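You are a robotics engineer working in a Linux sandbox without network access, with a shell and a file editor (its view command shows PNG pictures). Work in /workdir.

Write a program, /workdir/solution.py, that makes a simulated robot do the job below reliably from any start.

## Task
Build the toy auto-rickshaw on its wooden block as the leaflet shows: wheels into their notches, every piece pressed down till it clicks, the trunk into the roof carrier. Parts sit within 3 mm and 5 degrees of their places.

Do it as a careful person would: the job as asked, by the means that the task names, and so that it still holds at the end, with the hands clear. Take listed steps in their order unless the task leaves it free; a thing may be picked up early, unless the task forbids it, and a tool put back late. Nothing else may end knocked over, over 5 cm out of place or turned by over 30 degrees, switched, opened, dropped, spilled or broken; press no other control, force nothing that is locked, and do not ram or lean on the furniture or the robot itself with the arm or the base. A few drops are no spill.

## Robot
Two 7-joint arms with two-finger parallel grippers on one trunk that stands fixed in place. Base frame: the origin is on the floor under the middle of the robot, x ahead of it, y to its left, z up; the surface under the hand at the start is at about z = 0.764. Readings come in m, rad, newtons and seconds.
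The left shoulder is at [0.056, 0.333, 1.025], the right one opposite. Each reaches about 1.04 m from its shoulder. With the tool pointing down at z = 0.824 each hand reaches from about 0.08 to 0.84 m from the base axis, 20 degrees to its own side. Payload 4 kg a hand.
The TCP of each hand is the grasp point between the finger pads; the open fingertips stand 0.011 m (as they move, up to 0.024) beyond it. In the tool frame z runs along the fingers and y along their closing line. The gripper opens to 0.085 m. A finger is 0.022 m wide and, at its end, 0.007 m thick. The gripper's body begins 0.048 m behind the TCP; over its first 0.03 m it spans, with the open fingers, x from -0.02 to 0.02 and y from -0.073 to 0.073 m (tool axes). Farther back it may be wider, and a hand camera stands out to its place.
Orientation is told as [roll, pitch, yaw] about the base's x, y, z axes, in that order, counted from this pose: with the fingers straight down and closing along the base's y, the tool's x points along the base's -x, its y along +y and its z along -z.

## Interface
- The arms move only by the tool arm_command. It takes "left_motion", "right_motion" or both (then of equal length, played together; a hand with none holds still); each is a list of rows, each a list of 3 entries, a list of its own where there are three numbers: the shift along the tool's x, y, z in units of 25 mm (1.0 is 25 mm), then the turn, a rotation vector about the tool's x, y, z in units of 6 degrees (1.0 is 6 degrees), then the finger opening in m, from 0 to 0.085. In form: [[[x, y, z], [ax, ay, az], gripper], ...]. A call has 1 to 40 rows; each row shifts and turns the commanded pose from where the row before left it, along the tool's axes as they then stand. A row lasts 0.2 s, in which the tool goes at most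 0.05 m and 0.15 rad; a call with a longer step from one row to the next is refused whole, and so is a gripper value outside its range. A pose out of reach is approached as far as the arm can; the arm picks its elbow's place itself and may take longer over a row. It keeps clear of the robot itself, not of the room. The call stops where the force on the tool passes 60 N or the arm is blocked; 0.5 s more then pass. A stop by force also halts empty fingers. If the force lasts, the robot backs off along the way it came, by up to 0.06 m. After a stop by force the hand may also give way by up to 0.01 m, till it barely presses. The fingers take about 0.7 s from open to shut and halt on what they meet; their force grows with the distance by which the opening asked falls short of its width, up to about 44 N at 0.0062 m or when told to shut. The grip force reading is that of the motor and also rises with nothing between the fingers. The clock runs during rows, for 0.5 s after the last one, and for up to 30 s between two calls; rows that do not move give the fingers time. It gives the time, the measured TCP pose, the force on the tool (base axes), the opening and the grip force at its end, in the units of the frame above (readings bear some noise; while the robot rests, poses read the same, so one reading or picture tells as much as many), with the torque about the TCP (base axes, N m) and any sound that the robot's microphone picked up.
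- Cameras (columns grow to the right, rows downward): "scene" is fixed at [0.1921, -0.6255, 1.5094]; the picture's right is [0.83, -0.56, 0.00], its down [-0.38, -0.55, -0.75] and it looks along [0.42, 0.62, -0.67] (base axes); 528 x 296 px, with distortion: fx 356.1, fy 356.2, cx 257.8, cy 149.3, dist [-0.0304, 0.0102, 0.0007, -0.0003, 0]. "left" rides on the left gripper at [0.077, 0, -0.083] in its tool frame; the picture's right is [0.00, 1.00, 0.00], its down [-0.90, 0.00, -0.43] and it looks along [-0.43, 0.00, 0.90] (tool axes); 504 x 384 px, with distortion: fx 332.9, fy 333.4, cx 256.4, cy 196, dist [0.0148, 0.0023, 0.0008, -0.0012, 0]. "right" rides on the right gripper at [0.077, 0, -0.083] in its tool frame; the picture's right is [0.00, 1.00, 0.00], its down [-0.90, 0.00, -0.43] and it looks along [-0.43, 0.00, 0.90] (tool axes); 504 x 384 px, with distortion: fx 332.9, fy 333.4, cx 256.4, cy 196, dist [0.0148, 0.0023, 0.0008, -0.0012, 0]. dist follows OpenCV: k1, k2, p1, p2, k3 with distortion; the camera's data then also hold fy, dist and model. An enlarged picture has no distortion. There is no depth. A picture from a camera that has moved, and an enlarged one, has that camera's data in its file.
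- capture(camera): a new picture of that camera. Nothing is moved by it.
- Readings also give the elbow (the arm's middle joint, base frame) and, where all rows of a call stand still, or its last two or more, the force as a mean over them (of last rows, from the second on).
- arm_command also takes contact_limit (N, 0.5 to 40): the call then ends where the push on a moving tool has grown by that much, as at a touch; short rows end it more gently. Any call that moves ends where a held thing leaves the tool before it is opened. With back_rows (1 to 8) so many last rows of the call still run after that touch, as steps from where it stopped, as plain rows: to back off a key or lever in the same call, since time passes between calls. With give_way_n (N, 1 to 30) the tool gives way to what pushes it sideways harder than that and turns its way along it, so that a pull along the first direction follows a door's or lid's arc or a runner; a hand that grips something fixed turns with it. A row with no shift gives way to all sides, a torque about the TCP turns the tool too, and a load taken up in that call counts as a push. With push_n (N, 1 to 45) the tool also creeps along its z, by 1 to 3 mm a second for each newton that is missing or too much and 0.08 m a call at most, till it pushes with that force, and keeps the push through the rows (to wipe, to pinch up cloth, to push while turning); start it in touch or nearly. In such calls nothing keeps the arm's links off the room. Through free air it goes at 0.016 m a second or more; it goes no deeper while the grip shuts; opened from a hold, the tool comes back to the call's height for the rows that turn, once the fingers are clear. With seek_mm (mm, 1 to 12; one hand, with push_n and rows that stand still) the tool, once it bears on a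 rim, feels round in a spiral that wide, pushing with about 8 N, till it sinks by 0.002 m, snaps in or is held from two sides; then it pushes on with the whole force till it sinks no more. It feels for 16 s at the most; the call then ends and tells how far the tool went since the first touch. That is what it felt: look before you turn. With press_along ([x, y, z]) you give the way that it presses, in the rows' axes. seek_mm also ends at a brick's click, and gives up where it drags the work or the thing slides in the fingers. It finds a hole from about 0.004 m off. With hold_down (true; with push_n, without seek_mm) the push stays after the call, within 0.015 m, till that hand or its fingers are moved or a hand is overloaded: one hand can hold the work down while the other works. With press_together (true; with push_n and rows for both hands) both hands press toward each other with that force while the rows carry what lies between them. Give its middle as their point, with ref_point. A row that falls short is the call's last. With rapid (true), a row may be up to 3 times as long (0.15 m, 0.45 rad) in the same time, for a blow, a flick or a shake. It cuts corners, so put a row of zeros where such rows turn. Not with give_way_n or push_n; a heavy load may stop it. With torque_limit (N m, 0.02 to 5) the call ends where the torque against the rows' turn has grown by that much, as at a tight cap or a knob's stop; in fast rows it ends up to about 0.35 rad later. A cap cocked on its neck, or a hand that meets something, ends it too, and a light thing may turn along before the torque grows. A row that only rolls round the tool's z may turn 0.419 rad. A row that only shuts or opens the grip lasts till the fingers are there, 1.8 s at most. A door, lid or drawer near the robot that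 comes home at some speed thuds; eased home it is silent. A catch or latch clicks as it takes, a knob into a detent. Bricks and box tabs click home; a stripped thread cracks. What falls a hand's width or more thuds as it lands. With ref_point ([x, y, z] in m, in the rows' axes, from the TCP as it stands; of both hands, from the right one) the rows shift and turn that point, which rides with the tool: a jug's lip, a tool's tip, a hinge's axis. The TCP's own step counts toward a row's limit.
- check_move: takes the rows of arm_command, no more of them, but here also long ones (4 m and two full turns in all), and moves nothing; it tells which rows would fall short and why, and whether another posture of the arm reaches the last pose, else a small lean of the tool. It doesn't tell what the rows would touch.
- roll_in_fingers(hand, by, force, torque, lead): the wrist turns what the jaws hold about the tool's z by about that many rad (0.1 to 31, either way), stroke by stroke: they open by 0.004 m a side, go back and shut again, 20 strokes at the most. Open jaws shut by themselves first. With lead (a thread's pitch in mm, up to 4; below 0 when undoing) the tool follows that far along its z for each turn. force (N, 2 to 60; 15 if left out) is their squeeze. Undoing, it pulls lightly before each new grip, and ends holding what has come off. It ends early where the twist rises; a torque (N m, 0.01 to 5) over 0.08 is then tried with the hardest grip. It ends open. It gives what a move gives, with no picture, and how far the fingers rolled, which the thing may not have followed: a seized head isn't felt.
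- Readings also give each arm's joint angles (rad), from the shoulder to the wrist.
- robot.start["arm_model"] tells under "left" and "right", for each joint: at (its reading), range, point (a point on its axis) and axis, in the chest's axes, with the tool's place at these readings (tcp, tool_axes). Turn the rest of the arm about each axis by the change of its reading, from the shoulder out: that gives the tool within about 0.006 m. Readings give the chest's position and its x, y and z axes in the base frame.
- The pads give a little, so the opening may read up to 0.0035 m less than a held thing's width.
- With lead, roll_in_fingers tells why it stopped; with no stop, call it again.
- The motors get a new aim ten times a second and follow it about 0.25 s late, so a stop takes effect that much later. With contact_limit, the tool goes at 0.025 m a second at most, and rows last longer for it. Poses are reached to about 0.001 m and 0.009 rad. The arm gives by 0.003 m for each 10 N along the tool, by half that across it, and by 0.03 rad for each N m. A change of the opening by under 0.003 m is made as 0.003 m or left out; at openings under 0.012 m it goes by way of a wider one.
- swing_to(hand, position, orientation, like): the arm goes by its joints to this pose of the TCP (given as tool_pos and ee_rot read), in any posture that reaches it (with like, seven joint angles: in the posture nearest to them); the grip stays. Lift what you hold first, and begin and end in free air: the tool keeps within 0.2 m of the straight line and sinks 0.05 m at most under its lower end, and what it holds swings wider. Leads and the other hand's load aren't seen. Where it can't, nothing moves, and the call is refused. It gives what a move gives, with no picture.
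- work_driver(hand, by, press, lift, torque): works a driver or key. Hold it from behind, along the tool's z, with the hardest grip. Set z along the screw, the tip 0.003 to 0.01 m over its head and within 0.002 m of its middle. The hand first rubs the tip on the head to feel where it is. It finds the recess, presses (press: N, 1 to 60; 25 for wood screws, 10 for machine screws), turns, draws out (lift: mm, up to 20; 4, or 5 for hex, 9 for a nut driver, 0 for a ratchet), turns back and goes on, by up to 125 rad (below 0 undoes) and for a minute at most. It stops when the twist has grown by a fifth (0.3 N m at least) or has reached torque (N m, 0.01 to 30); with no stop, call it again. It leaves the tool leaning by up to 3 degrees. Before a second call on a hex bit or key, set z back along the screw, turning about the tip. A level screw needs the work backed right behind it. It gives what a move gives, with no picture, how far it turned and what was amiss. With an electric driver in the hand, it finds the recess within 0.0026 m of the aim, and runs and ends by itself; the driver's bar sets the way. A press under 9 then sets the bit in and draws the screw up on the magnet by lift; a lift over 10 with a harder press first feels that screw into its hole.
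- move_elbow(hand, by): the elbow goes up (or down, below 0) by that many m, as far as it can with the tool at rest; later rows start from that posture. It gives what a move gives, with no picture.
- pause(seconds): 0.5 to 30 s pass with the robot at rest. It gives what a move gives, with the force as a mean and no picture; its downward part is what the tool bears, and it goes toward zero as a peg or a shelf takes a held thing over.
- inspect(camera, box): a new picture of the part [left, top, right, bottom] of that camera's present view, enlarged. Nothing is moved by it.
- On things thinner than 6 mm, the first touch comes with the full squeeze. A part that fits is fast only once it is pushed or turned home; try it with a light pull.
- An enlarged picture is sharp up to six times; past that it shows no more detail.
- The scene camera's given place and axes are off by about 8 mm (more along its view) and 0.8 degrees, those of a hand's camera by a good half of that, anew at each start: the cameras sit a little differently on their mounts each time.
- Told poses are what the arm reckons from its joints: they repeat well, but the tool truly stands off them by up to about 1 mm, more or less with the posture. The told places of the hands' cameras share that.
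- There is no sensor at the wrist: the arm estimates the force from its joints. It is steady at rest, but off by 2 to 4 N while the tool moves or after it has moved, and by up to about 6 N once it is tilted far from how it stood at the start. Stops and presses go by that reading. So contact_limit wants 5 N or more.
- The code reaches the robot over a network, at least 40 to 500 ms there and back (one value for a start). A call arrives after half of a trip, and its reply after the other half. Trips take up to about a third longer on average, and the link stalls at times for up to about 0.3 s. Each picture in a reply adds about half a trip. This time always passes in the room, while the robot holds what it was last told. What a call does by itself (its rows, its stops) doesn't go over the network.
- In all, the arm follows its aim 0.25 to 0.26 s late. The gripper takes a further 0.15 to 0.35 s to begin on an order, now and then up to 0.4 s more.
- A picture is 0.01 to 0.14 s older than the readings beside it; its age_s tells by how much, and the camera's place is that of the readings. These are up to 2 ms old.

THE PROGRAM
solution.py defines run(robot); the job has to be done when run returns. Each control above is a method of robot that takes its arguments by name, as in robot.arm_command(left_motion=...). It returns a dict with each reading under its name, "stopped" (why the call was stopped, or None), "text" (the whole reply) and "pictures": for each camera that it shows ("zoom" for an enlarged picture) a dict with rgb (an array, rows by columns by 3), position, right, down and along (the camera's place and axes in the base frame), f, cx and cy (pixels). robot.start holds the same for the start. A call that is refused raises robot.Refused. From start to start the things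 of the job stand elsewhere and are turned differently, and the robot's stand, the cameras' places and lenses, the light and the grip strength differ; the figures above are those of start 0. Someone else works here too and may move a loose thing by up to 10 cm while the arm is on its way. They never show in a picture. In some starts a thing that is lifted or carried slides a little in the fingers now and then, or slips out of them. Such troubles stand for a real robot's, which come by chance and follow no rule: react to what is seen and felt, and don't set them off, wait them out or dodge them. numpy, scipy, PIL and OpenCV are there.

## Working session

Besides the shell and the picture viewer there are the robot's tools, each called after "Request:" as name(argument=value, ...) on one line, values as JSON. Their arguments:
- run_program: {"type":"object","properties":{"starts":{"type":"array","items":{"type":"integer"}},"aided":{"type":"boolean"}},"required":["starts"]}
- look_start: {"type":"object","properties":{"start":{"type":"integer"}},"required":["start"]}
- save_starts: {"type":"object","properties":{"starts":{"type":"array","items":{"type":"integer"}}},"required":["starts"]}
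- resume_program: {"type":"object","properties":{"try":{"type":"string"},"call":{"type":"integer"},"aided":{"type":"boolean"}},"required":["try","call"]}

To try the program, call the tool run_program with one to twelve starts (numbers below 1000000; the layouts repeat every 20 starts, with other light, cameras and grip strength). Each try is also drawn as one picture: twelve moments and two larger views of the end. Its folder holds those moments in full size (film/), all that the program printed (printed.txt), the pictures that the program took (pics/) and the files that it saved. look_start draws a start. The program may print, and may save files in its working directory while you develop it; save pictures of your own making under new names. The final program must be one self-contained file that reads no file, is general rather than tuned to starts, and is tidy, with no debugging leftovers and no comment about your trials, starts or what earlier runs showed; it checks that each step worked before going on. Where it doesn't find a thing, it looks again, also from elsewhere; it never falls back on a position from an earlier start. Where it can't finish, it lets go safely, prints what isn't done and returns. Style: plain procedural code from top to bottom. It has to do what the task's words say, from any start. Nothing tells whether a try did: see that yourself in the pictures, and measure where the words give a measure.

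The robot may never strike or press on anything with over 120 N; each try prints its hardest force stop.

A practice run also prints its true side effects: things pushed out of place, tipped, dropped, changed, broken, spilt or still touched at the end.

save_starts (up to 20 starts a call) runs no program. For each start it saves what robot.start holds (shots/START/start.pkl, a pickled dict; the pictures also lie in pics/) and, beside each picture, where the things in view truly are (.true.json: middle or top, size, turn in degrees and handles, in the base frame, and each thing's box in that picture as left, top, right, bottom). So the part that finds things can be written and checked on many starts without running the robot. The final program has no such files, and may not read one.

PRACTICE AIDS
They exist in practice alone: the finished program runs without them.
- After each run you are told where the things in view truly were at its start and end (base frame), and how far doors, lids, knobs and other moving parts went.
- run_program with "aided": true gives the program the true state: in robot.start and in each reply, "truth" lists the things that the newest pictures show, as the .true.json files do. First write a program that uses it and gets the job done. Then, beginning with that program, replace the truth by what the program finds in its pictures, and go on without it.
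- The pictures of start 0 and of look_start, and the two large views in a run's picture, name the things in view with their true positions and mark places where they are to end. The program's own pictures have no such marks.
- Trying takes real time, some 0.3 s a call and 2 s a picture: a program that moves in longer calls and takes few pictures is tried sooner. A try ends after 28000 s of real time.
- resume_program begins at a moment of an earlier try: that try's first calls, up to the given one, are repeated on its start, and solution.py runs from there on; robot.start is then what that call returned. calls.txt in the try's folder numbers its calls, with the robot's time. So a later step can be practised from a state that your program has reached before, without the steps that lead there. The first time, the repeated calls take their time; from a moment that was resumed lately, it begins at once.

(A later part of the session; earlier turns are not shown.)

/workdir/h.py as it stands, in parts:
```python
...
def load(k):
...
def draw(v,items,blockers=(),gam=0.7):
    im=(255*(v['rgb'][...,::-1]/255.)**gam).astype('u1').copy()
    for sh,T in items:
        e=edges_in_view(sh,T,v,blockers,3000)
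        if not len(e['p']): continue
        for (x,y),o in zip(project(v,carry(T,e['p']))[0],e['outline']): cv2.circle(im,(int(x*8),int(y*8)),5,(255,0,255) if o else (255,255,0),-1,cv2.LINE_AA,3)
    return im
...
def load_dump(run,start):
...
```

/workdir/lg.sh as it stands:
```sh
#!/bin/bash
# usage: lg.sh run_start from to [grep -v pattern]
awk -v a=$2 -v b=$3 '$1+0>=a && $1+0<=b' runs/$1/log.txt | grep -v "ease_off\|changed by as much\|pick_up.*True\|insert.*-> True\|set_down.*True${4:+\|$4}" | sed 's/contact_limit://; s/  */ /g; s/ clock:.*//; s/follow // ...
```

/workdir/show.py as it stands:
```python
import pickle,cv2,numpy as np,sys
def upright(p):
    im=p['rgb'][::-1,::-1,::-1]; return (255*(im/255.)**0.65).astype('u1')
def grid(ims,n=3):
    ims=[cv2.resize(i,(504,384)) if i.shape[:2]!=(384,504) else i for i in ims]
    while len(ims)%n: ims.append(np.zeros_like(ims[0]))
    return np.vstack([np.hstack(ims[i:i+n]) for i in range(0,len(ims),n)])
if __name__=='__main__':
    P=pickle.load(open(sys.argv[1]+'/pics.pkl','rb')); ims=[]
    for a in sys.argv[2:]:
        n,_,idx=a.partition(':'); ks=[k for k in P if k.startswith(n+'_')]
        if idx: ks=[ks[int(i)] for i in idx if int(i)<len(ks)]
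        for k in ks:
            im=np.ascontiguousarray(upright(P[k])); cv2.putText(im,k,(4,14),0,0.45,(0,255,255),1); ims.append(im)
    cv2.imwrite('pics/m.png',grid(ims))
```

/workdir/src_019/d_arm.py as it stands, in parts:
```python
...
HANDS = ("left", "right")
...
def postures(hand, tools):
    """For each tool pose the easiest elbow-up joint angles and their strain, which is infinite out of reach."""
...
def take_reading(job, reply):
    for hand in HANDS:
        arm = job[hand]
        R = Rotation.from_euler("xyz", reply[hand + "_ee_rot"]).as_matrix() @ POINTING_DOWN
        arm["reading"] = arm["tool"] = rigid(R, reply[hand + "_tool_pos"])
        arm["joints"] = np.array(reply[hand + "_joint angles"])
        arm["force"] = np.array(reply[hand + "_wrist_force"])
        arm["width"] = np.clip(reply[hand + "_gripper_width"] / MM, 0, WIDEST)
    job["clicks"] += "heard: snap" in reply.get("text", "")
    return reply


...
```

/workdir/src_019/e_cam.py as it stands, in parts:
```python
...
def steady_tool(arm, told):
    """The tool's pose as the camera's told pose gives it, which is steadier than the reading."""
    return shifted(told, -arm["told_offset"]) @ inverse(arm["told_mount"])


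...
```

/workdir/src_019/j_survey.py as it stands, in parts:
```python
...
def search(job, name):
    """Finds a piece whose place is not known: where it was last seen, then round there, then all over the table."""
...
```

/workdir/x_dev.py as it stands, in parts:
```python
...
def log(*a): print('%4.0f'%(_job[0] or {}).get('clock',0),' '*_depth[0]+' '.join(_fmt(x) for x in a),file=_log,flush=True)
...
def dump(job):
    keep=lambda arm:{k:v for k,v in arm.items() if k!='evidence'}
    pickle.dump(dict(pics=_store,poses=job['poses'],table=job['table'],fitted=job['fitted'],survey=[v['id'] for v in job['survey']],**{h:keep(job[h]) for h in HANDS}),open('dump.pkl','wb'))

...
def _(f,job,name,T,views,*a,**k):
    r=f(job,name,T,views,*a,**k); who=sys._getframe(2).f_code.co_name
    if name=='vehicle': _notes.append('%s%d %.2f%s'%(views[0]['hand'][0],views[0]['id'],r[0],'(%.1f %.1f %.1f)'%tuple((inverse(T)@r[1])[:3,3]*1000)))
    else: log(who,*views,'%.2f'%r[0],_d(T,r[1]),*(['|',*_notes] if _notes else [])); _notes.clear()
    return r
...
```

View /workdir/pics/t.png

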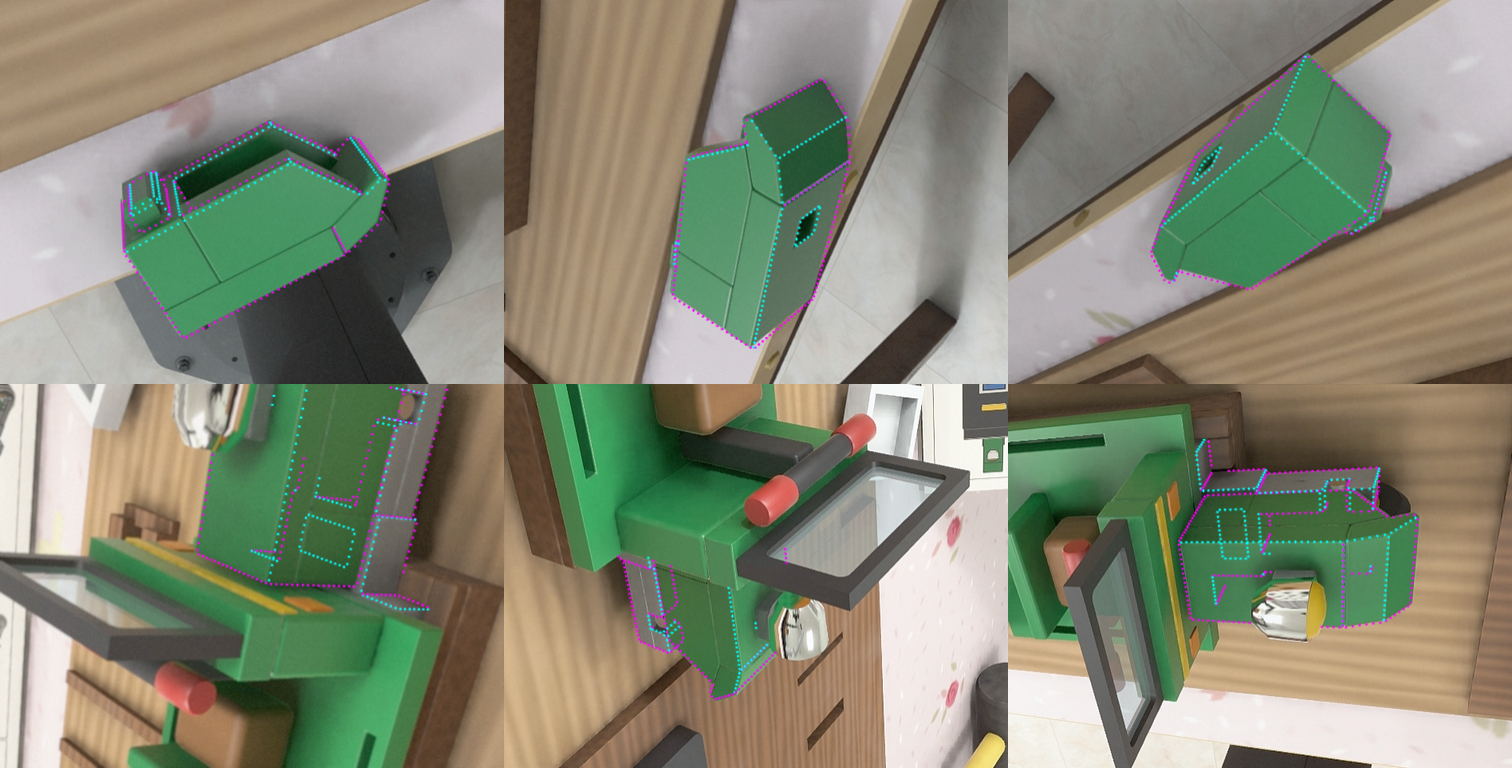

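```bash
cd /workdir && cat > t15.py <<'E'
from h import *
run,start=sys.argv[1:3]
job,V=load_dump(run,int(start))
ims=[]
for a in sys.argv[3:]:
    i,*nm=a.split(':'); v=V[int(i)]
    items=[]
    if 'h' in nm:
        items=[(job['shapes'][v['holds']],steady_tool(job[v['hand']],v['told'])@v['grip'])] if v['holds'] else [(job['shapes'][v['other'][2]],v['other'][0]@v['other'][3])]
    items+=[(job['shapes'][n],v['poses'][n]) for n in job['shapes'] if n in v['poses'] and any(x in n for x in nm if x!='h')]
    im=draw(v,items); cv2.putText(im,str(i),(5,20),0,0.6,(0,0,255),2); ims.append(im)
n=3 if len(ims)>4 else 2
while len(ims)%n: ims.append(np.zeros_like(ims[0]))
ims=[cv2.resize(i,(504,383)) for i in ims]
cv2.imwrite('pics/t.png',np.vstack([np.hstack(ims[k:k+n]) for k in range(0,len(ims),n)]))
E
cat h.py; grep -n "def levelled" -A4 src/a_geo.py; python - <<'E'
import pickle,numpy as np
for s in (107,109,113,114):
    d=pickle.load(open(f'runs/019_start{s}/dump.pkl','rb'))
    print(s,[(i,'%.0e'%np.abs(p['poses']['frame'][:3,:3]@p['poses']['frame'][:3,:3].T-np.eye(3)).max()) for i,p in enumerate(d['pics']) if 'frame' in p['poses'] and i%30==0])
E
```

```text
# offline harness
import glob,pickle,time,sys,json,os
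for _f in sorted(glob.glob('/workdir/src/*.py')): exec(compile(open(_f).read(),_f,'exec'))
from show import grid
np.set_printoptions(precision=2,suppress=True,linewidth=190)
RUNS={int(r.split('start')[1])%20:r for r in glob.glob('/workdir/runs/01[234]_start*') if os.path.exists(r+'/survey.pkl')}
def load(k):
    D=pickle.load(open(RUNS[k]+'/survey.pkl','rb'))
    job=dict(table=0.764,poses={},fitted=[],survey=[],leaflet=[],shapes={n:shape_of(e['model']) for n,e in KIT.items()},F=D['F'])
    job['shapes'].update(frame=shape_of(frame_model),board=shape_of(board_model,4.0),leaflet=shape_of(leaflet_model,6.0))
    V={}
    for h in HANDS:
        arm=job[h]=dict(lens=D['lens'][h],opening=85,holds=None,pairs=[D['start'][h]]+[(p['reading'],p['told']) for p in D['pics'].values() if p['hand']==h])
        match_told_poses(arm); arm['mount']=arm['told_mount']
    if os.path.exists(f'/workdir/cache/cal{k}.pkl'):
        c=pickle.load(open(f'/workdir/cache/cal{k}.pkl','rb'))
        for h in HANDS: job[h]['mount']=c[h]
        job['poses'].update(c['poses'])
    for n,p in D['pics'].items():
        v=dict(make_view(dict(rgb=cv2.imdecode(p['jpg'],1),f=p['f'],cx=p['c'][0],cy=p['c'][1])),hand=p['hand'],told=p['told'],width=min(85,p['width']),name=n)
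        place_view(job[p['hand']],v); V[n]=v
    return job,V
def draw(v,items,blockers=(),gam=0.7):
    im=(255*(v['rgb'][...,::-1]/255.)**gam).astype('u1').copy()
    for sh,T in items:
        e=edges_in_view(sh,T,v,blockers,3000)
        if not len(e['p']): continue
        for (x,y),o in zip(project(v,carry(T,e['p']))[0],e['outline']): cv2.circle(im,(int(x*8),int(y*8)),5,(255,0,255) if o else (255,255,0),-1,cv2.LINE_AA,3)
    return im
TRUTH={}
_n=None
for _l in open('/workdir/tab.txt'):
    if not _l.startswith(' '): _n=_l.strip(); continue
    _a=_l.replace('[',' ').replace(']',' ').replace(',',' ').split()
    TRUTH.setdefault((_n,int(_a[0])),[]).append([float(x) for x in _a[1:11]])
NAMES={'rear axle':'rear axle','front wheel':'front wheel','floor':'toy floor','mudguard':'front mudguard','headlamp':'toy headlamp','driver seat':'driver seat','passenger seat':'passenger seat','handlebar':'toy handlebar','rear shell':'rear shell','cowl':'front cowl','windscreen':'toy windscreen','right door':'grille door','left door':'grille door','canopy':'toy canopy','roof carrier':'roof carrier','trunk':'toy trunk'}
def in_pocket(job,k,n):
    P=job['F']@KIT[n]['pocket']; c=carry(P,job['shapes'][n]['middle'])
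    return any(np.linalg.norm(np.array(t[:3])-c)<0.004 and abs(t[6]+90)<3 and t[7]<5 for t in TRUTH.get((NAMES[n],k),[]))

def load_dump(run,start):
    D=pickle.load(open(f'/workdir/runs/{run}_start{start}/dump.pkl','rb'))
    job=dict(table=D['table'],poses=dict(D['poses']),fitted=[],survey=[],clicks=0,shapes={n:shape_of(e['model']) for n,e in KIT.items()})
    job['shapes'].update(frame=shape_of(frame_model),board=shape_of(board_model,4.0),leaflet=shape_of(leaflet_model,6.0))
    job['shapes']['vehicle']=job['shapes']['frame']; job['last_seen']={}
    for h in HANDS: job[h]=dict(D[h],holds=None)
    class Lazy(dict):
        def __missing__(s,i):
            p=D['pics'][i]
            v=dict(make_view(dict(rgb=cv2.imdecode(p['jpg'],1),f=p['f'],cx=p['c'][0],cy=p['c'][1])),hand=p['hand'],told=p['told'],width=min(85,p['width']),id=i,poses=p['poses'],holds=p['holds'],grip=p['grip'])
            v['other']=p.get('other'); v['fitted']=p.get('fitted')
            place_view(job[p['hand']],v,[(x,p['other'][0]) for x in hand_shapes(p['other'][1])] if 'other' in p else ()); s[i]=v; return v
    V=Lazy(); job['survey']=[V[i] for i in D['survey']]; job['npics']=len(D['pics'])
    keep=job['poses']; job['poses']={n:keep['board']@e['pocket'] for n,e in KIT.items()}|{n:keep[n] for n in('board','frame')}
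    for h in HANDS if D["survey"] else (): learn_backdrop(job,h,[v for v in job["survey"][:-2] if v["hand"]==h])
    job['poses']=keep
    return job,V
def fmt(job,a):
    D=inverse(job['poses']['board'])@a
    return '<%.1f %.1f %.1f|%.1f %.1f %.1f>'%(*D[:3,3]*1000,*Rotation.from_matrix(D[:3,:3]).as_euler('xyz',degrees=True))
107 [(30, '4e-20'), (60, '2e-15'), (90, '4e-15'), (120, '1e-13'), (150, '2e-11'), (180, '2e-09'), (210, '2e-08'), (240, '1e-06'), (270, '1e-04'), (300, '9e-03'), (330, '2e-02')]
109 [(30, '1e-16'), (60, '2e-15'), (90, '6e-15'), (120, '2e-13'), (150, '6e-12'), (180, '5e-11'), (210, '7e-09'), (240, '4e-07'), (270, '4e-07'), (300, '4e-07'), (330, '1e-05'), (360, '2e-03'), (390, '6e-02'), (420, '1e+00'), (450, '1e+00'), (480, '1e+00'), (510, '1e+00'), (540, '1e+00'), (570, '5e+00'), (600, '5e+00')]
113 [(30, '7e-21'), (60, '1e-15'), (90, '5e-15'), (120, '2e-13'), (150, '2e-11'), (180, '1e-09'), (210, '5e-09'), (240, '3e-07'), (270, '4e-05'), (300, '1e-03'), (330, '4e-02')]
114 [(30, '1e-16'), (60, '3e-14'), (90, '2e-13'), (120, '2e-11'), (150, '3e-10'), (180, '2e-08'), (210, '1e-07'), (240, '2e-05')]
```

```bash
cd /workdir && grep -n "def levelled" -A5 src/*.py; grep -n "^def " src/a_geo.py src/c_edge.py src/i_find.py src/j_survey.py src/f_colour.py src/g_scan.py src/h_cal.py | cut -d: -f3- | tr '\n' ';' ; python t15.py 019 107 216:h:canopy 217:h:canopy 214:canopy:shell 215:canopy:shell 207:canopy 208:canopy
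```

```text
src/j_survey.py:8:def levelled(T):
src/j_survey.py-9-    return rigid(about(EZ, np.degrees(np.arctan2(T[1, 0] - T[0, 1], T[0, 0] + T[1, 1]))), T[:3, 3])
src/j_survey.py-10-
src/j_survey.py-11-
src/j_survey.py-12-def stiffness_of(shift, lift, tilt, spin):
src/j_survey.py-13-    """Ties a fit to its start, by how far it may be off: sideways and in height (mm), in tilt and spin (degrees)."""
def unit(v):;def rotation(vector):;def rotation_vector(R):;def about(axis, degrees):;def turn_between(a, b):;def rigid(R=np.eye(3), p=(0, 0, 0)):;def offset(x, y, z):;def inverse(T):;def carry(T, points):;def shifted(T, vector):;def nudged(T, step, pivot):;def angle_between(A, B):;def distance_between(A, B):;def sphere_points(count):;def solid(points, colour, radius=0.0):;def moved(body, shift):;def span(extent):;def box(x, y, z, colour, radius=0.0):;def prism(outline, y, colour):;def turned(axis, profile, colour, centre=(0, 0, 0), sides=24):;def peg(x, y, colour):;def mouth(centre, x, y, axis=2):;def depth_outside(shape, points):;def build_shape(solids, rims=(), pitch=2.0):;def hidden(shape, eye, points, shrink=0.25 * MM):;def visible_edges(shape, eye):;def visible_skin(shape, eye, count):;def clearance(shape, T, others, limit):;def make_view(picture, camera=None):;def project(view, points):;def sample(image, pixels):;def silhouette(view, things):;def in_sight(view, points, blockers):;def edges_in_view(shape, T, view, blockers, most=500):;def measure_edges(edges, T, view, window):;def refine_pose(shape, T, views, blockers=(), windows=(4, 4, 3, 2, 1.5, 1, 1), stiffness=None):;def judge(job, name, T, views):;def ground_height(job, points):;def hover_height(job, name, T):;def colour_spots(job, name, views):;def views_of(job, name, centre, views):;def all_turns(name):;def alike(name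, A, B):;def scan_together(job, name, centre, views, turns, pitch, reach):;def fit_anywise(job, name, centre, views, tries=6):;def slanted(azimuth, tilt):;def levelled(T):;def stiffness_of(shift, lift, tilt, spin):;def find_frame(job):;def survey(job, hand):;def frame_pictures(job, hand):;def leaflet_picture(job, hand):;def find_leaflet(job, views):;def get_bearings(job):;def nearer_hands(place):;def close_pictures(job, hand, name, centre, count=3):;def study(job, name, centre):;def locate(job, name, views):;def look_around(job, centre):;def search(job, name):;def colour_bins(arm, colours):;def learn_cast(job, hand, views):;def ground_of(job, view, without=()):;def learn_backdrop(job, hand, views):;def colour_evidence(job, view, pixels, paints, colours=None):;def colour_probes(shape, eye, edges, count):;def outlooks(model):;def from_above(view, centre, pitch, half):;def edge_maps(above):;def gather(maps, layers, pixels, weights, reach):;def colour_maps(job, view, above, paints=np.arange(len(COLOURS))):;def scan(job, model, view, centre, turns, pitch, reach):;def edge_agreement(shape, T, view, blockers):;def solve_mounts(job, marks):;def calibrate(job, close, wide):;
```

View /workdir/pics/t.png

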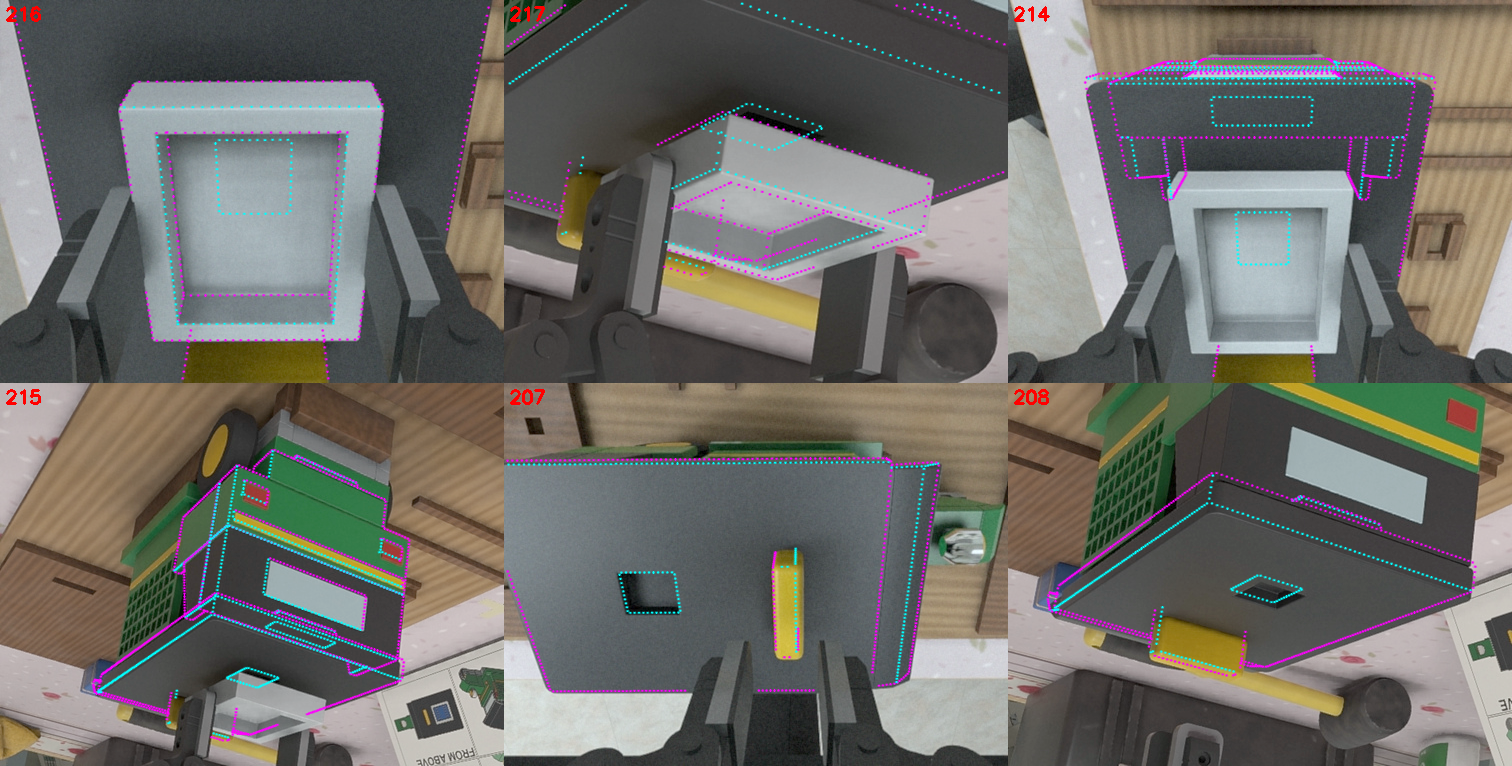

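```bash
cd /workdir && cat > st.py <<'E'
# per piece: summary of lower/push results over runs.  usage: st.py RUN [piece substr]
import sys,glob,re
out={}
for f in sorted(glob.glob(f'runs/{sys.argv[1]}_start*/log.txt')):
    s=f.split('start')[1].split('/')[0]; piece=None; snap=False
    for l in open(f):
        m=re.search(r'== (.*) call',l)
        if m: piece=m.group(1); row=out.setdefault(piece,{}).setdefault(s,[]); continue
        if piece is None: continue
        if 'heard: snap' in l: snap=True
        if 'thud' in l or 'left the tool' in l: row.append('DROP')
        m=re.search(r'(lower|push_down) \{(.*?)\} at \[(.*?)\] F \[(.*?)\]',l)
        if m:
            p=[float(x) for x in m.group(3).split(',')]; F=[float(x) for x in m.group(4).split(',')]
            if m.group(1)=='lower':
                lim=m.group(2).split(':')[1]
                row.append(('(%.1f %.1f %.1f)'%tuple(p) if abs(p[2])<20 and lim!='8' else 'tip' if lim=='8' else 'set')+('*' if snap else ''))
            else:
                if row and row[-1].startswith('P'): row.pop()
                row.append('P%.0f'%F[2]+('(%.1f %.1f %.1f)'%tuple(p) if abs(p[2])<9 else '')+('*' if snap else ''))
            snap=False
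        for k,t in (('pick_up.*False','pickX'),('insert.*False','insX'),('search.*->','search'),('STOP','stop'),('HANDOVER','HO'),('NONE','NONE'),('NOPATH','NOPATH'),('CRASH','CRASH')):
            if re.search(k,l): row.append(t)
for p,d in out.items():
    if len(sys.argv)>2 and not any(a in p for a in sys.argv[2:]): continue
    print(p)
    for s,r in d.items(): print('  ',s,' '.join(r[:22]).replace('-0.0','0').replace('0.0','0'),'...%d'%len(r) if len(r)>22 else '')
E
python st.py 019
```

```text
rear axle
   107 (-0.1 0.1 0.9) 
   109 (0.3 -0.1 0.3) 
   113 (0 0.5 0.7) 
   114 (0.2 1.7 0.4) 
front wheel
   107 (-0.7 0.4 0.7) 
   109 (0.1 0.4 1.4) 
   113 (0 0.1 0.9) 
   114 (-0.2 -0.3 0.8) 
floor
   107 (0.8 0.6 1.7) P8(0.6 0.3 0.8)* 
   109 (-0.5 1.0 2.1) P10(-0.2 1.0 1.1)* 
   113 (0.2 0.2 1.5) P7(0.1 1.0 0.9)* 
   114 (0 0.9 1.4) P10(0.3 0.9 0.5)* 
mudguard
   107 (-0.6 0.5 9.9) (-0.6 0.5 9.9) (0.6 1.0 0.7) P17(0.7 0.9 -0.4)* 
   109 stop (-249.1 3.6 -16.3) (-0.1 0.1 1.7) P34(0.1 1.7 0.2)* 
   113 (-0.1 0.5 2.0) P23(0.8 0.4 0.5)* 
   114 (0.3 0.1 2.2) P25(0.9 -0.1 0.7)* 
driver seat
   107 stop set (0.4 0.8 1.0) P31(0.2 0.7 -0.4)* 
   109 stop set (1.2 1.6 4.1) P37(1.2 2.5 3.8) (0.7 1.2 2.0) P34(0.6 1.7 1.8) insX set search (0.1 0.5 1.4) P18(0.3 0.8 0.5)* 
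   113 (0.1 0 1.4) P24(0.2 0.1 -0.1)* 
   114 stop set pickX search pickX search set set set set set set set set set set set set set set set set ...40
passenger seat
   107 (0.3 0.2 2.1) P32(0.4 0.7 0.8)* 
   109 (0.3 0.6 2.6) P20(0.5 1.1 1.4)* 
   113 (0.4 0 2.1) P20(-0.3 -0.3 0.8)* 
   114 (-0.5 0.1 2.0) P19(-0.4 0 1.0)* 
headlamp
   107 (0.5 0.8 1.3) tip tip* P42 
   109 (0.4 0.6 6.8) (0.5 0.7 6.6) (0.2 -0.5 6.3) (0.6 2.4 6.9) (-1.4 0.6 6.9) (-0.9 -1.0 5.9) (-0.5 -2.3 3.8) tip tip* P46 
   113 (-1.4 0.8 1.1) tip tip P6* 
   114 (1.0 0.7 1.1) tip tip P8* 
handlebar
   107 (0.2 0 1.8) P10(0 -0.2 0.6)* 
   109 (0.2 0.2 2.0) P9(0.1 -0.2 1.1)* 
   113 (0.2 0 1.8) P9(-0.1 -0.2 1.1)* 
   114 (0.3 0.2 1.4) P12(0 0.1 0.4)* 
rear shell
   107 (0.1 0.3 1.3) P31(-0.4 0.8 -0.3)* 
   109 (-0.9 0.4 1.8) P31(-1.4 0.9 0.5)* 
   113 (-0.2 0.4 1.3) P26(-1.5 1.5 0.1)* 
   114 (-0.1 -0.3 0.8) P31(-1.8 1.7 0) tip P34* 
cowl
   107 (1.4 0.5 1.2) P10(1.3 0.7 0.9) tip P24* 
   109 (-0.4 0.8 1.3) P11(-0.5 1.0 1.1) tip P22* 
   113 (0 0.9 1.9) P8(0.1 0.9 1.8) tip P24* 
   114 (0.5 0.7 1.1) P5(0.5 0.8 0.9) tip P33* 
windscreen
   107 (-0.4 0.6 1.6) P9(-0.2 0.5 0.7)* 
   109 (0.2 0.5 2.0) P10(0.5 0.5 1.1)* 
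   113 (0 -0.9 1.9) P10(0.1 -0.4 1.2)* 
   114 (-0.2 1.5 1.6) P7(0.1 1.2 0.6)* 
right door
   107 (0 0.2 0.9) P14(-0.2 0.5 -0.2)* 
   109 (0.3 0 2.4) P7(0 0.1 1.3)* 
   113 (-0.1 -0.4 1.4)* 
   114 (0.6 -0.5 0.3)* 
left door
   107 (-1.1 0 1.7) P8(-1.1 0.2 0.8)* 
   109 (-0.2 0.6 2.0) P9(-0.1 0.7 0.7)* 
   113 (0.4 -0.1 3.2) P9(0.1 0.3 2.2)* 
   114 (-0.3 0.2 1.5) P13(0 0.5 0.1)* 
canopy
   107 (0.4 1.0 3.5) tip P9* 
   109 (0.3 0.2 4.6) (-0.3 0.9 4.7) (-0.7 0.5 5.8) (-0.3 0.3 5.8) insX set search DROP insX search (1.2 0.2 1.4) tip* P37 
   113 (-0.7 0.3 4.5) (0.3 0.1 3.2) P1(0.3 0.5 2.9) tip P9* 
   114 pickX pickX pickX pickX pickX pickX pickX pickX pickX pickX pickX pickX pickX pickX 
roof carrier
   107 (0.9 -0.5 6.5) (1.3 -0.1 6.9) (1.6 -0.2 5.5) (0.3 1.4 7.8) (-2.0 1.0 8.3) (-1.2 -0.2 8.3) (-0.7 -1.8 8.0) (1.8 -0.5 6.5) (1.6 -0.2 5.7) (1.4 -0.4 6.6) (1.1 0.2 5.7) (-1.1 0.3 7.9) (-1.9 -0.7 8.3) (0.2 -1.0 6.9) (0.7 -0.5 6.2) (1.2 0.9 8.2) (-1.3 3.4 8.4) (-3.4 0.5 8.4) (-2.3 -2.8 8.5) (1.3 -2.3 5.4) (2.2 -0.3 6.0) (1.9 3.5 8.2) ...129
   109 (0.7 0.3 7.1) (0.9 0.7 7.3) (0.8 0.8 7.3) (0.2 0.9 7.3) (0.1 0.8 7.5) (0 0.2 7.0) (-0.1 -0.6 7.2) (0.8 -0.7 6.8) (0.9 0.9 6.7) (0.8 0.4 7.4) (0.4 1.1 7.4) (-1.9 1.3 8.2) (-0.5 -0.2 7.2) (0.2 -0.7 7.8) (0.7 -1.0 7.0) (0.7 0.5 7.0) (-1.2 3.5 8.2) (-3.6 0.3 8.2) (-1.7 -2.8 8.1) (1.3 -2.7 7.9) (3.5 0 8.0) (1.0 3.0 8.2) ...77
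   113 (-0.6 -0.1 6.9) (-0.6 0.3 7.6) (-0.5 -0.1 7.5) (-0.5 1.1 7.7) (-1.1 0.1 7.3) (-1.5 -0.2 7.3) (-0.9 -1.5 7.0) (1.5 -0.4 8.8) (1.2 1.1 8.6) (-1.1 0.1 7.3) (-1.3 1.7 7.0) (-1.5 1.3 7.0) (-1.7 0.3 7.0) (-1.5 -0.7 6.6) (-0.2 -1.0 6.9) (-0.4 -0.8 6.9) (-1.6 3.6 8.3) (-2.2 0.2 6.4) (-2.0 -3.0 8.3) (1.7 -1.8 8.4) (2.7 0.2 8.4) (1.8 3.4 8.4) ...141
trunk
   109 pickX search set insX set search set set set set insX set search set set set set insX set search set set ...66
```

```bash
cd /workdir && awk '$1>=1157 && $1<=1260' runs/019_start107/log.txt | grep "study\|PLAN\|track\|check_grip" | cut -c1-150 | head; python t15.py 019 109 378 379 380 385 389 236
```

```text
1191   study roof carrier v230.. True 0.833 <-279.1 -61.3 -18.2|0.2 0.2 179.9>
1191  PLAN roof carrier <-279.1 -61.3 -18.2|0.2 0.2 179.9> l w54 come66 go66 tilt 0>0 tip(-0 0 5) lean0 0s
1197   track v233 0.93 (-0.0 -0.7 0.2|-0.2 0.4 0.1)
1208   check_grip v236 v237 0.71 (0.7 0.1 0.3|0.1 -0.5 0.1) | l234 0.56(1.3 -0.8 0.0) r235 0.62(-0.2 -0.3 0.1)
1214   check_grip v240 v241 0.76 (-0.1 0.0 -0.2|0.1 0.1 0.0) | l238 0.64(-0.2 0.3 0.0) r239 0.62(-0.2 -0.5 -0.1)
1223   check_grip v244 v245 0.73 (-0.1 -0.0 0.0|0.1 0.4 0.0) | l242 0.66(-1.0 -0.2 -0.0) r243 0.60(-0.3 -0.3 0.1)
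1232   check_grip v248 v249 0.77 (-0.3 -0.0 0.2|-0.1 1.1 -0.1) | l246 0.64(-0.9 -0.3 0.0) r247 0.64(-0.3 -0.4 0.0)
```

View /workdir/pics/t.png

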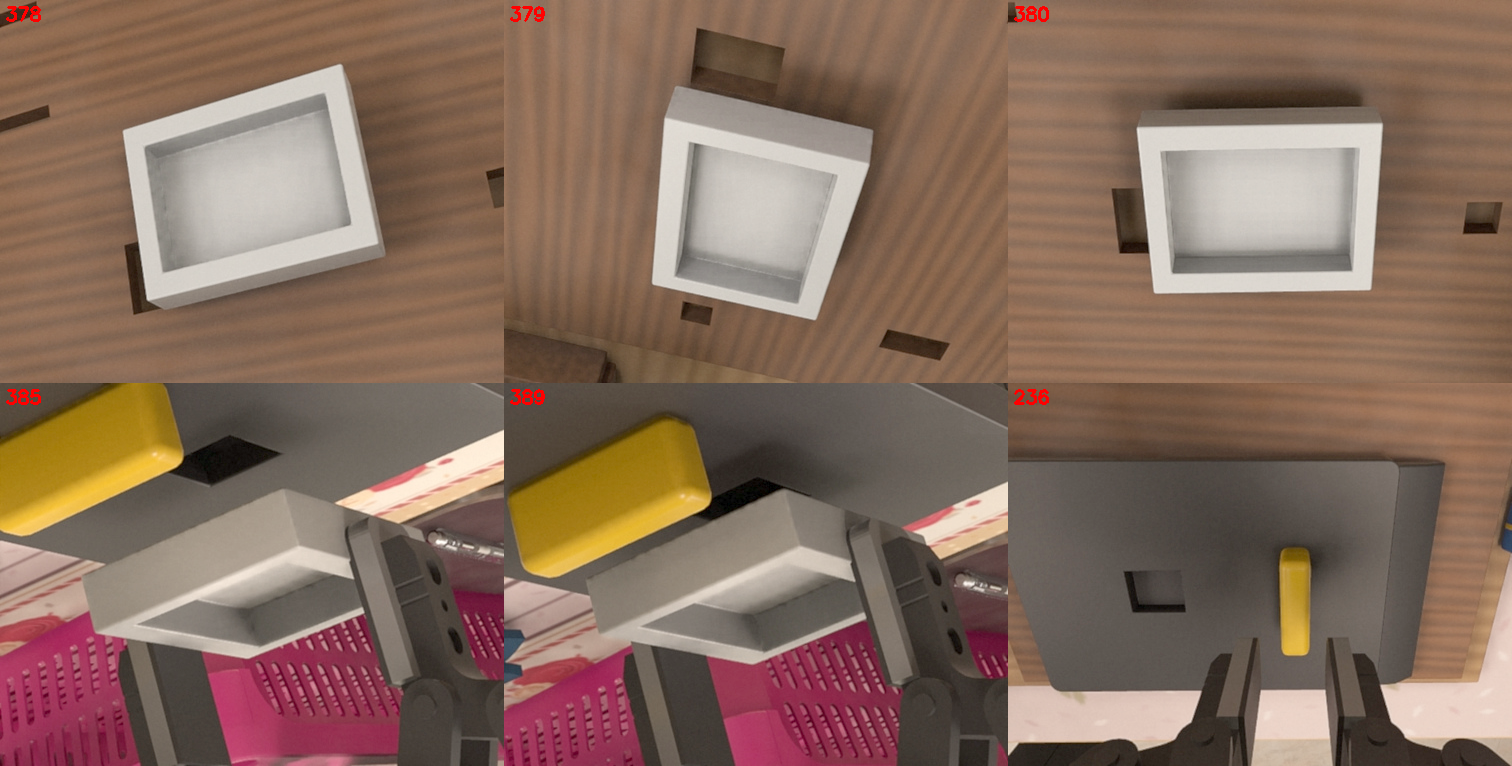

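```bash
cd /workdir && python - <<'E'
from h import *
for s in (114,109):
    D=pickle.load(open(f'runs/019_start{s}/dump.pkl','rb'))
    for h in HANDS:
        a=D[h]; print(s,h,'joints',a['joints'],'tool',a['tool'][:3,3],a['tool'][:3,2],'IK',postures(h,a['tool'])[0][0],postures(h,a['tool'])[1])
for p in ('right_door','left_door','canopy'):
    D=pickle.load(open(f'runs/019_start114/ck_{p}.pkl','rb'))
    for h in HANDS:
        a=D[h]; print(p,h,'joints',a['joints'],'tool',a['tool'][:3,3],'IK',postures(h,a['tool'])[0][0])
E
sed -n '744,756p' runs/019_start114/calls.txt | cut -c1-260; ./lg.sh 019_start114 331 560 | head -60
```

```text
114 left joints [-0.56  0.16  0.19  1.98 -0.86  1.44 -1.27] tool [0.41 0.34 1.07] [ 0.33 -0.69 -0.64] IK [-0.73  0.16  0.    1.97 -0.84  1.41 -1.3 ] [0.]
114 right joints [ 0.04  0.59 -0.02  1.65  0.02  0.9  -0.07] tool [ 0.54 -0.3   0.87] [-0. -0. -1.] IK [ 0.06  0.59  0.    1.65  0.    0.9  -0.06] [0.]
109 left joints [ 0.1   0.41 -0.71  2.05  0.8   1.2   1.17] tool [0.39 0.27 0.93] [ 0.17  0.48 -0.86] IK [0.65 0.31 0.   2.07 0.6  1.02 1.4 ] [0.02]
109 right joints [ 0.06  0.16  0.87  1.98 -0.85  1.48 -1.25] tool [ 0.41 -0.34  1.07] [ 0.31  0.63 -0.71] IK [-0.69  0.13  0.    1.96 -0.78  1.36 -1.36] [0.]
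right_door left joints [-0.7   0.15  0.04  1.98 -0.85  1.41 -1.28] tool [0.41 0.34 1.07] IK [-0.73  0.16 -0.    1.98 -0.84  1.41 -1.29]
right_door right joints [ 0.49  0.78 -0.03  0.96  0.03  1.41 -0.52] tool [ 0.59 -0.04  0.96] IK [ 0.5   0.78 -0.    0.96  0.01  1.41 -0.5 ]
left_door left joints [ 0.39  0.76 -0.41  1.14  0.3   1.29  0.8 ] tool [0.54 0.01 0.94] IK [0.59 0.72 0.   1.16 0.01 1.26 0.99]
left_door right joints [-0.44  0.18  0.36  1.97 -0.88  1.49 -1.24] tool [ 0.41 -0.34  1.08] IK [-0.74  0.18  0.    1.96 -0.85  1.43 -1.29]
canopy left joints [ 0.55  0.95  0.19  0.69 -0.17  1.5  -2.  ] tool [0.64 0.01 0.94] IK [ 0.49  0.95  0.    0.68 -0.02  1.5  -2.06]
canopy right joints [-0.44  0.18  0.36  1.97 -0.88  1.49 -1.24] tool [ 0.41 -0.34  1.08] IK [-0.74  0.18 -0.    1.96 -0.85  1.43 -1.29]
744 1341.5 s arm_command
745 1342.8 s arm_command
746 1344.7 s arm_command
747 1348.1 s arm_command
748 1351.7 s arm_command
749 1356.6 s arm_command
750 1357.9 s arm_command
751 1359.2 s arm_command
752 1360.8 s arm_command
753 1362.1 s arm_command
754 1363.4 s arm_command
755 1364.9 s arm_command
756 1366.2 s arm_command
 331 fit_piece mudguard -> True
 331 == driver seat call 179 frame [590 5.6 805]
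 331 PLAN driver seat <-438.0 78.4 -24.2|-94.2 -74.8 -178.4> l w31 come43 go43 tilt 15>0 tip(-5 0 8) STOP <100.0 -88.2 -21.0|169.5 -90.0 0> 3s
 342 track v82 0.71 (0.1 0.2 -0.3|0.8 -0.2 -0.1)
 360 check_grip v85 v86 0.61 (-0.4 0.4 -0.2|0 0.1 0.4) | l83 0.00(0.1 1.0 0) r84 0.41(0.3 -0.3 -0.6)
 367 lower {5} at [92.7 -88.1 -30.6] F [-0.7 -0.8 1.1] w31.2 
 371 PLAN driver seat <99.9 -87.8 -21.0|169.5 -90.0 0> r w34 come46 go46 tilt 45>45 tip(-0 0 12) 0s
 385 track v87 0.32 (0 1.0 0.4|0.2 0.1 0)
 385 pick_up driver seat -> False
 401 study driver seat v88.. True 0.579 <100.6 -88.8 -21.6|154.1 -88.8 14.9>
 401 search driver seat -> True
 401 PLAN driver seat <100.6 -88.8 -21.6|154.1 -88.8 14.9> r w34 come46 go46 tilt 46>45 tip(2 0 14) 0s
 407 track v91 0.26 (0 -0.1 -0.5|0.2 0 0.1)
 407 pick_up driver seat -> False
 423 study driver seat v92.. True 0.608 <112.8 -91.4 -33.4|1.1 2.3 170.1>
 423 search driver seat -> True
 423 PLAN driver seat <112.8 -91.4 -33.4|1.1 2.3 170.1> r w34 come46 go46 tilt 3>0 tip(0 0 8) 0s
 429 track v95 0.63 (0.3 -0.2 0|0 -0.1 -0.6)
 439 check_grip v98 v99 0.56 (0.5 -0.1 0.1|-0.1 -4.3 0) | r96 0.84(0.9 0 0) l97 0.83(-0.4 0.9 0.8)
 443 come_down {8} at [0.4 0.2 30.6] F [-1.6 2.2 0.6] w34.1 
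 443 check_grip v102 v103 0.60 (0 0 0.2|-0.1 0.1 0) | r100 0.75(0.2 0 0) l101 0.85(-0.6 1.0 0.7)
 447 come_down {8} at [-0.3 0.5 30.7] F [-0.9 1.7 -0.6] w34.1 
 449 lower {10} at [-0.4 0.5 30.6] F [-1.4 2.2 -0.6] w34.1 
 450 check_grip v106 v107 0.61 (-0.1 -0.1 0.2|-0.1 -0.1 0.1) | r104 0.76(0 0.1 0) l105 0.84(-0.5 0.9 0.7)
 454 come_down {8} at [0.4 0.5 31.0] F [-1.5 0 -1.3] w34.1 
 456 lower {10} at [0.2 0.3 30.9] F [-1.5 0.9 -1.9] w34.1 
 457 check_grip v110 v111 0.63 (0.1 0.1 -0.2|0 0.2 0.1) | r108 0.78(0.1 -0.1 0) l109 0.84(-0.6 1.0 0.7)
 461 come_down {8} at [-0.6 -0.1 30.7] F [-1.0 2.7 -1.3] w34.1 
 463 lower {10} at [-0.8 -0.1 30.6] F [-1.1 1.7 -1.8] w34.1 
 466 come_down {8} at [0.2 1.5 30.7] F [-2.1 1.6 -2.0] w34.1 
 468 lower {10} at [-0.1 1.4 30.6] F [-0.9 2.2 -2.4] w34.1 
 471 come_down {8} at [-1.9 1.2 30.6] F [-1.4 0.1 -1.2] w34.1 
 473 lower {10} at [-1.9 1.3 30.6] F [-1.3 1.7 -2.0] w34.1 
 476 come_down {8} at [-1.6 -0.1 30.5] F [-1.5 1.4 -0.5] w34.1 
 478 lower {10} at [-1.7 -0.2 30.5] F [-0.2 1.4 -1.8] w34.1 
 480 come_down {8} at [0.1 -2.5 30.9] F [-1.2 1.1 -1.6] w34.1 
 482 lower {10} at [-0.1 -2.5 30.8] F [-0.7 1.6 -3.1] w34.1 
 485 come_down {8} at [2.0 -1.0 29.9] F [-2.7 0.6 -0.1] w34.1 
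 487 lower {10} at [1.9 -1.1 29.9] F [-3.1 0.3 -0.3] w34.1 
 490 come_down {8} at [1.8 1.7 29.9] F [-1.9 2.2 -2.2] w34.1 
 492 lower {10} at [1.5 1.6 29.9] F [-1.8 2.4 -2.4] w34.1 
 493 check_grip v114 v115 0.63 (0.1 -0.1 0|0 0 0) | r112 0.74(-0.6 0.3 0) l113 0.85(-0.4 0.9 0.8)
 497 come_down {8} at [-0.3 -0.7 30.4] F [-0.1 1.3 -0.8] w34.1 
 499 lower {10} at [-0.2 -0.5 30.4] F [0.1 0 -0.3] w34.1 
 502 come_down {8} at [0.3 2.7 30.3] F [-2.3 2.9 -1.2] w34.1 
 504 lower {10} at [0.3 2.7 30.3] F [-2.7 3.1 0.4] w34.1 
 507 come_down {8} at [-1.8 0.6 30.4] F [0.1 -0.6 -2.6] w34.1 
 509 lower {10} at [-1.9 0.7 30.5] F [-0.3 -0.9 -1.7] w34.1 
 512 come_down {8} at [-1.0 -0.9 30.4] F [-1.0 0.7 -3.1] w34.1 
 514 lower {10} at [-0.9 -0.6 30.4] F [-0.8 1.7 -3.1] w34.1 
 516 come_down {8} at [0.3 -1.6 30.4] F [-0.3 -0.3 0] w34.1 
 518 lower {10} at [0.1 -1.6 30.3] F [0.4 -0.2 -0.7] w34.1 
 521 come_down {8} at [2.0 -1.2 29.9] F [-0.5 0.5 -1.9] w34.1 
 523 lower {10} at [1.9 -0.9 29.8] F [0.1 0.3 -2.4] w34.1 
 526 come_down {8} at [2.2 0.5 29.5] F [-1.8 0.2 -1.5] w34.1 
 528 lower {10} at [2.1 0.6 29.4] F [-1.4 0.2 -2.5] w34.1 
 531 come_down {8} at [-2.1 3.9 30.0] F [-2.4 2.3 -1.2] w34.1 
 533 lower {10} at [-1.7 3.6 29.9] F [-2.7 1.6 -2.7] w34.1 
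 536 come_down {8} at [-3.5 -0.4 30.1] F [-1.3 2.2 -2.7] w34.1 
 538 lower {10} at [-3.7 -0.2 30.0] F [-1.1 1.6 -3.1] w34.1 
```

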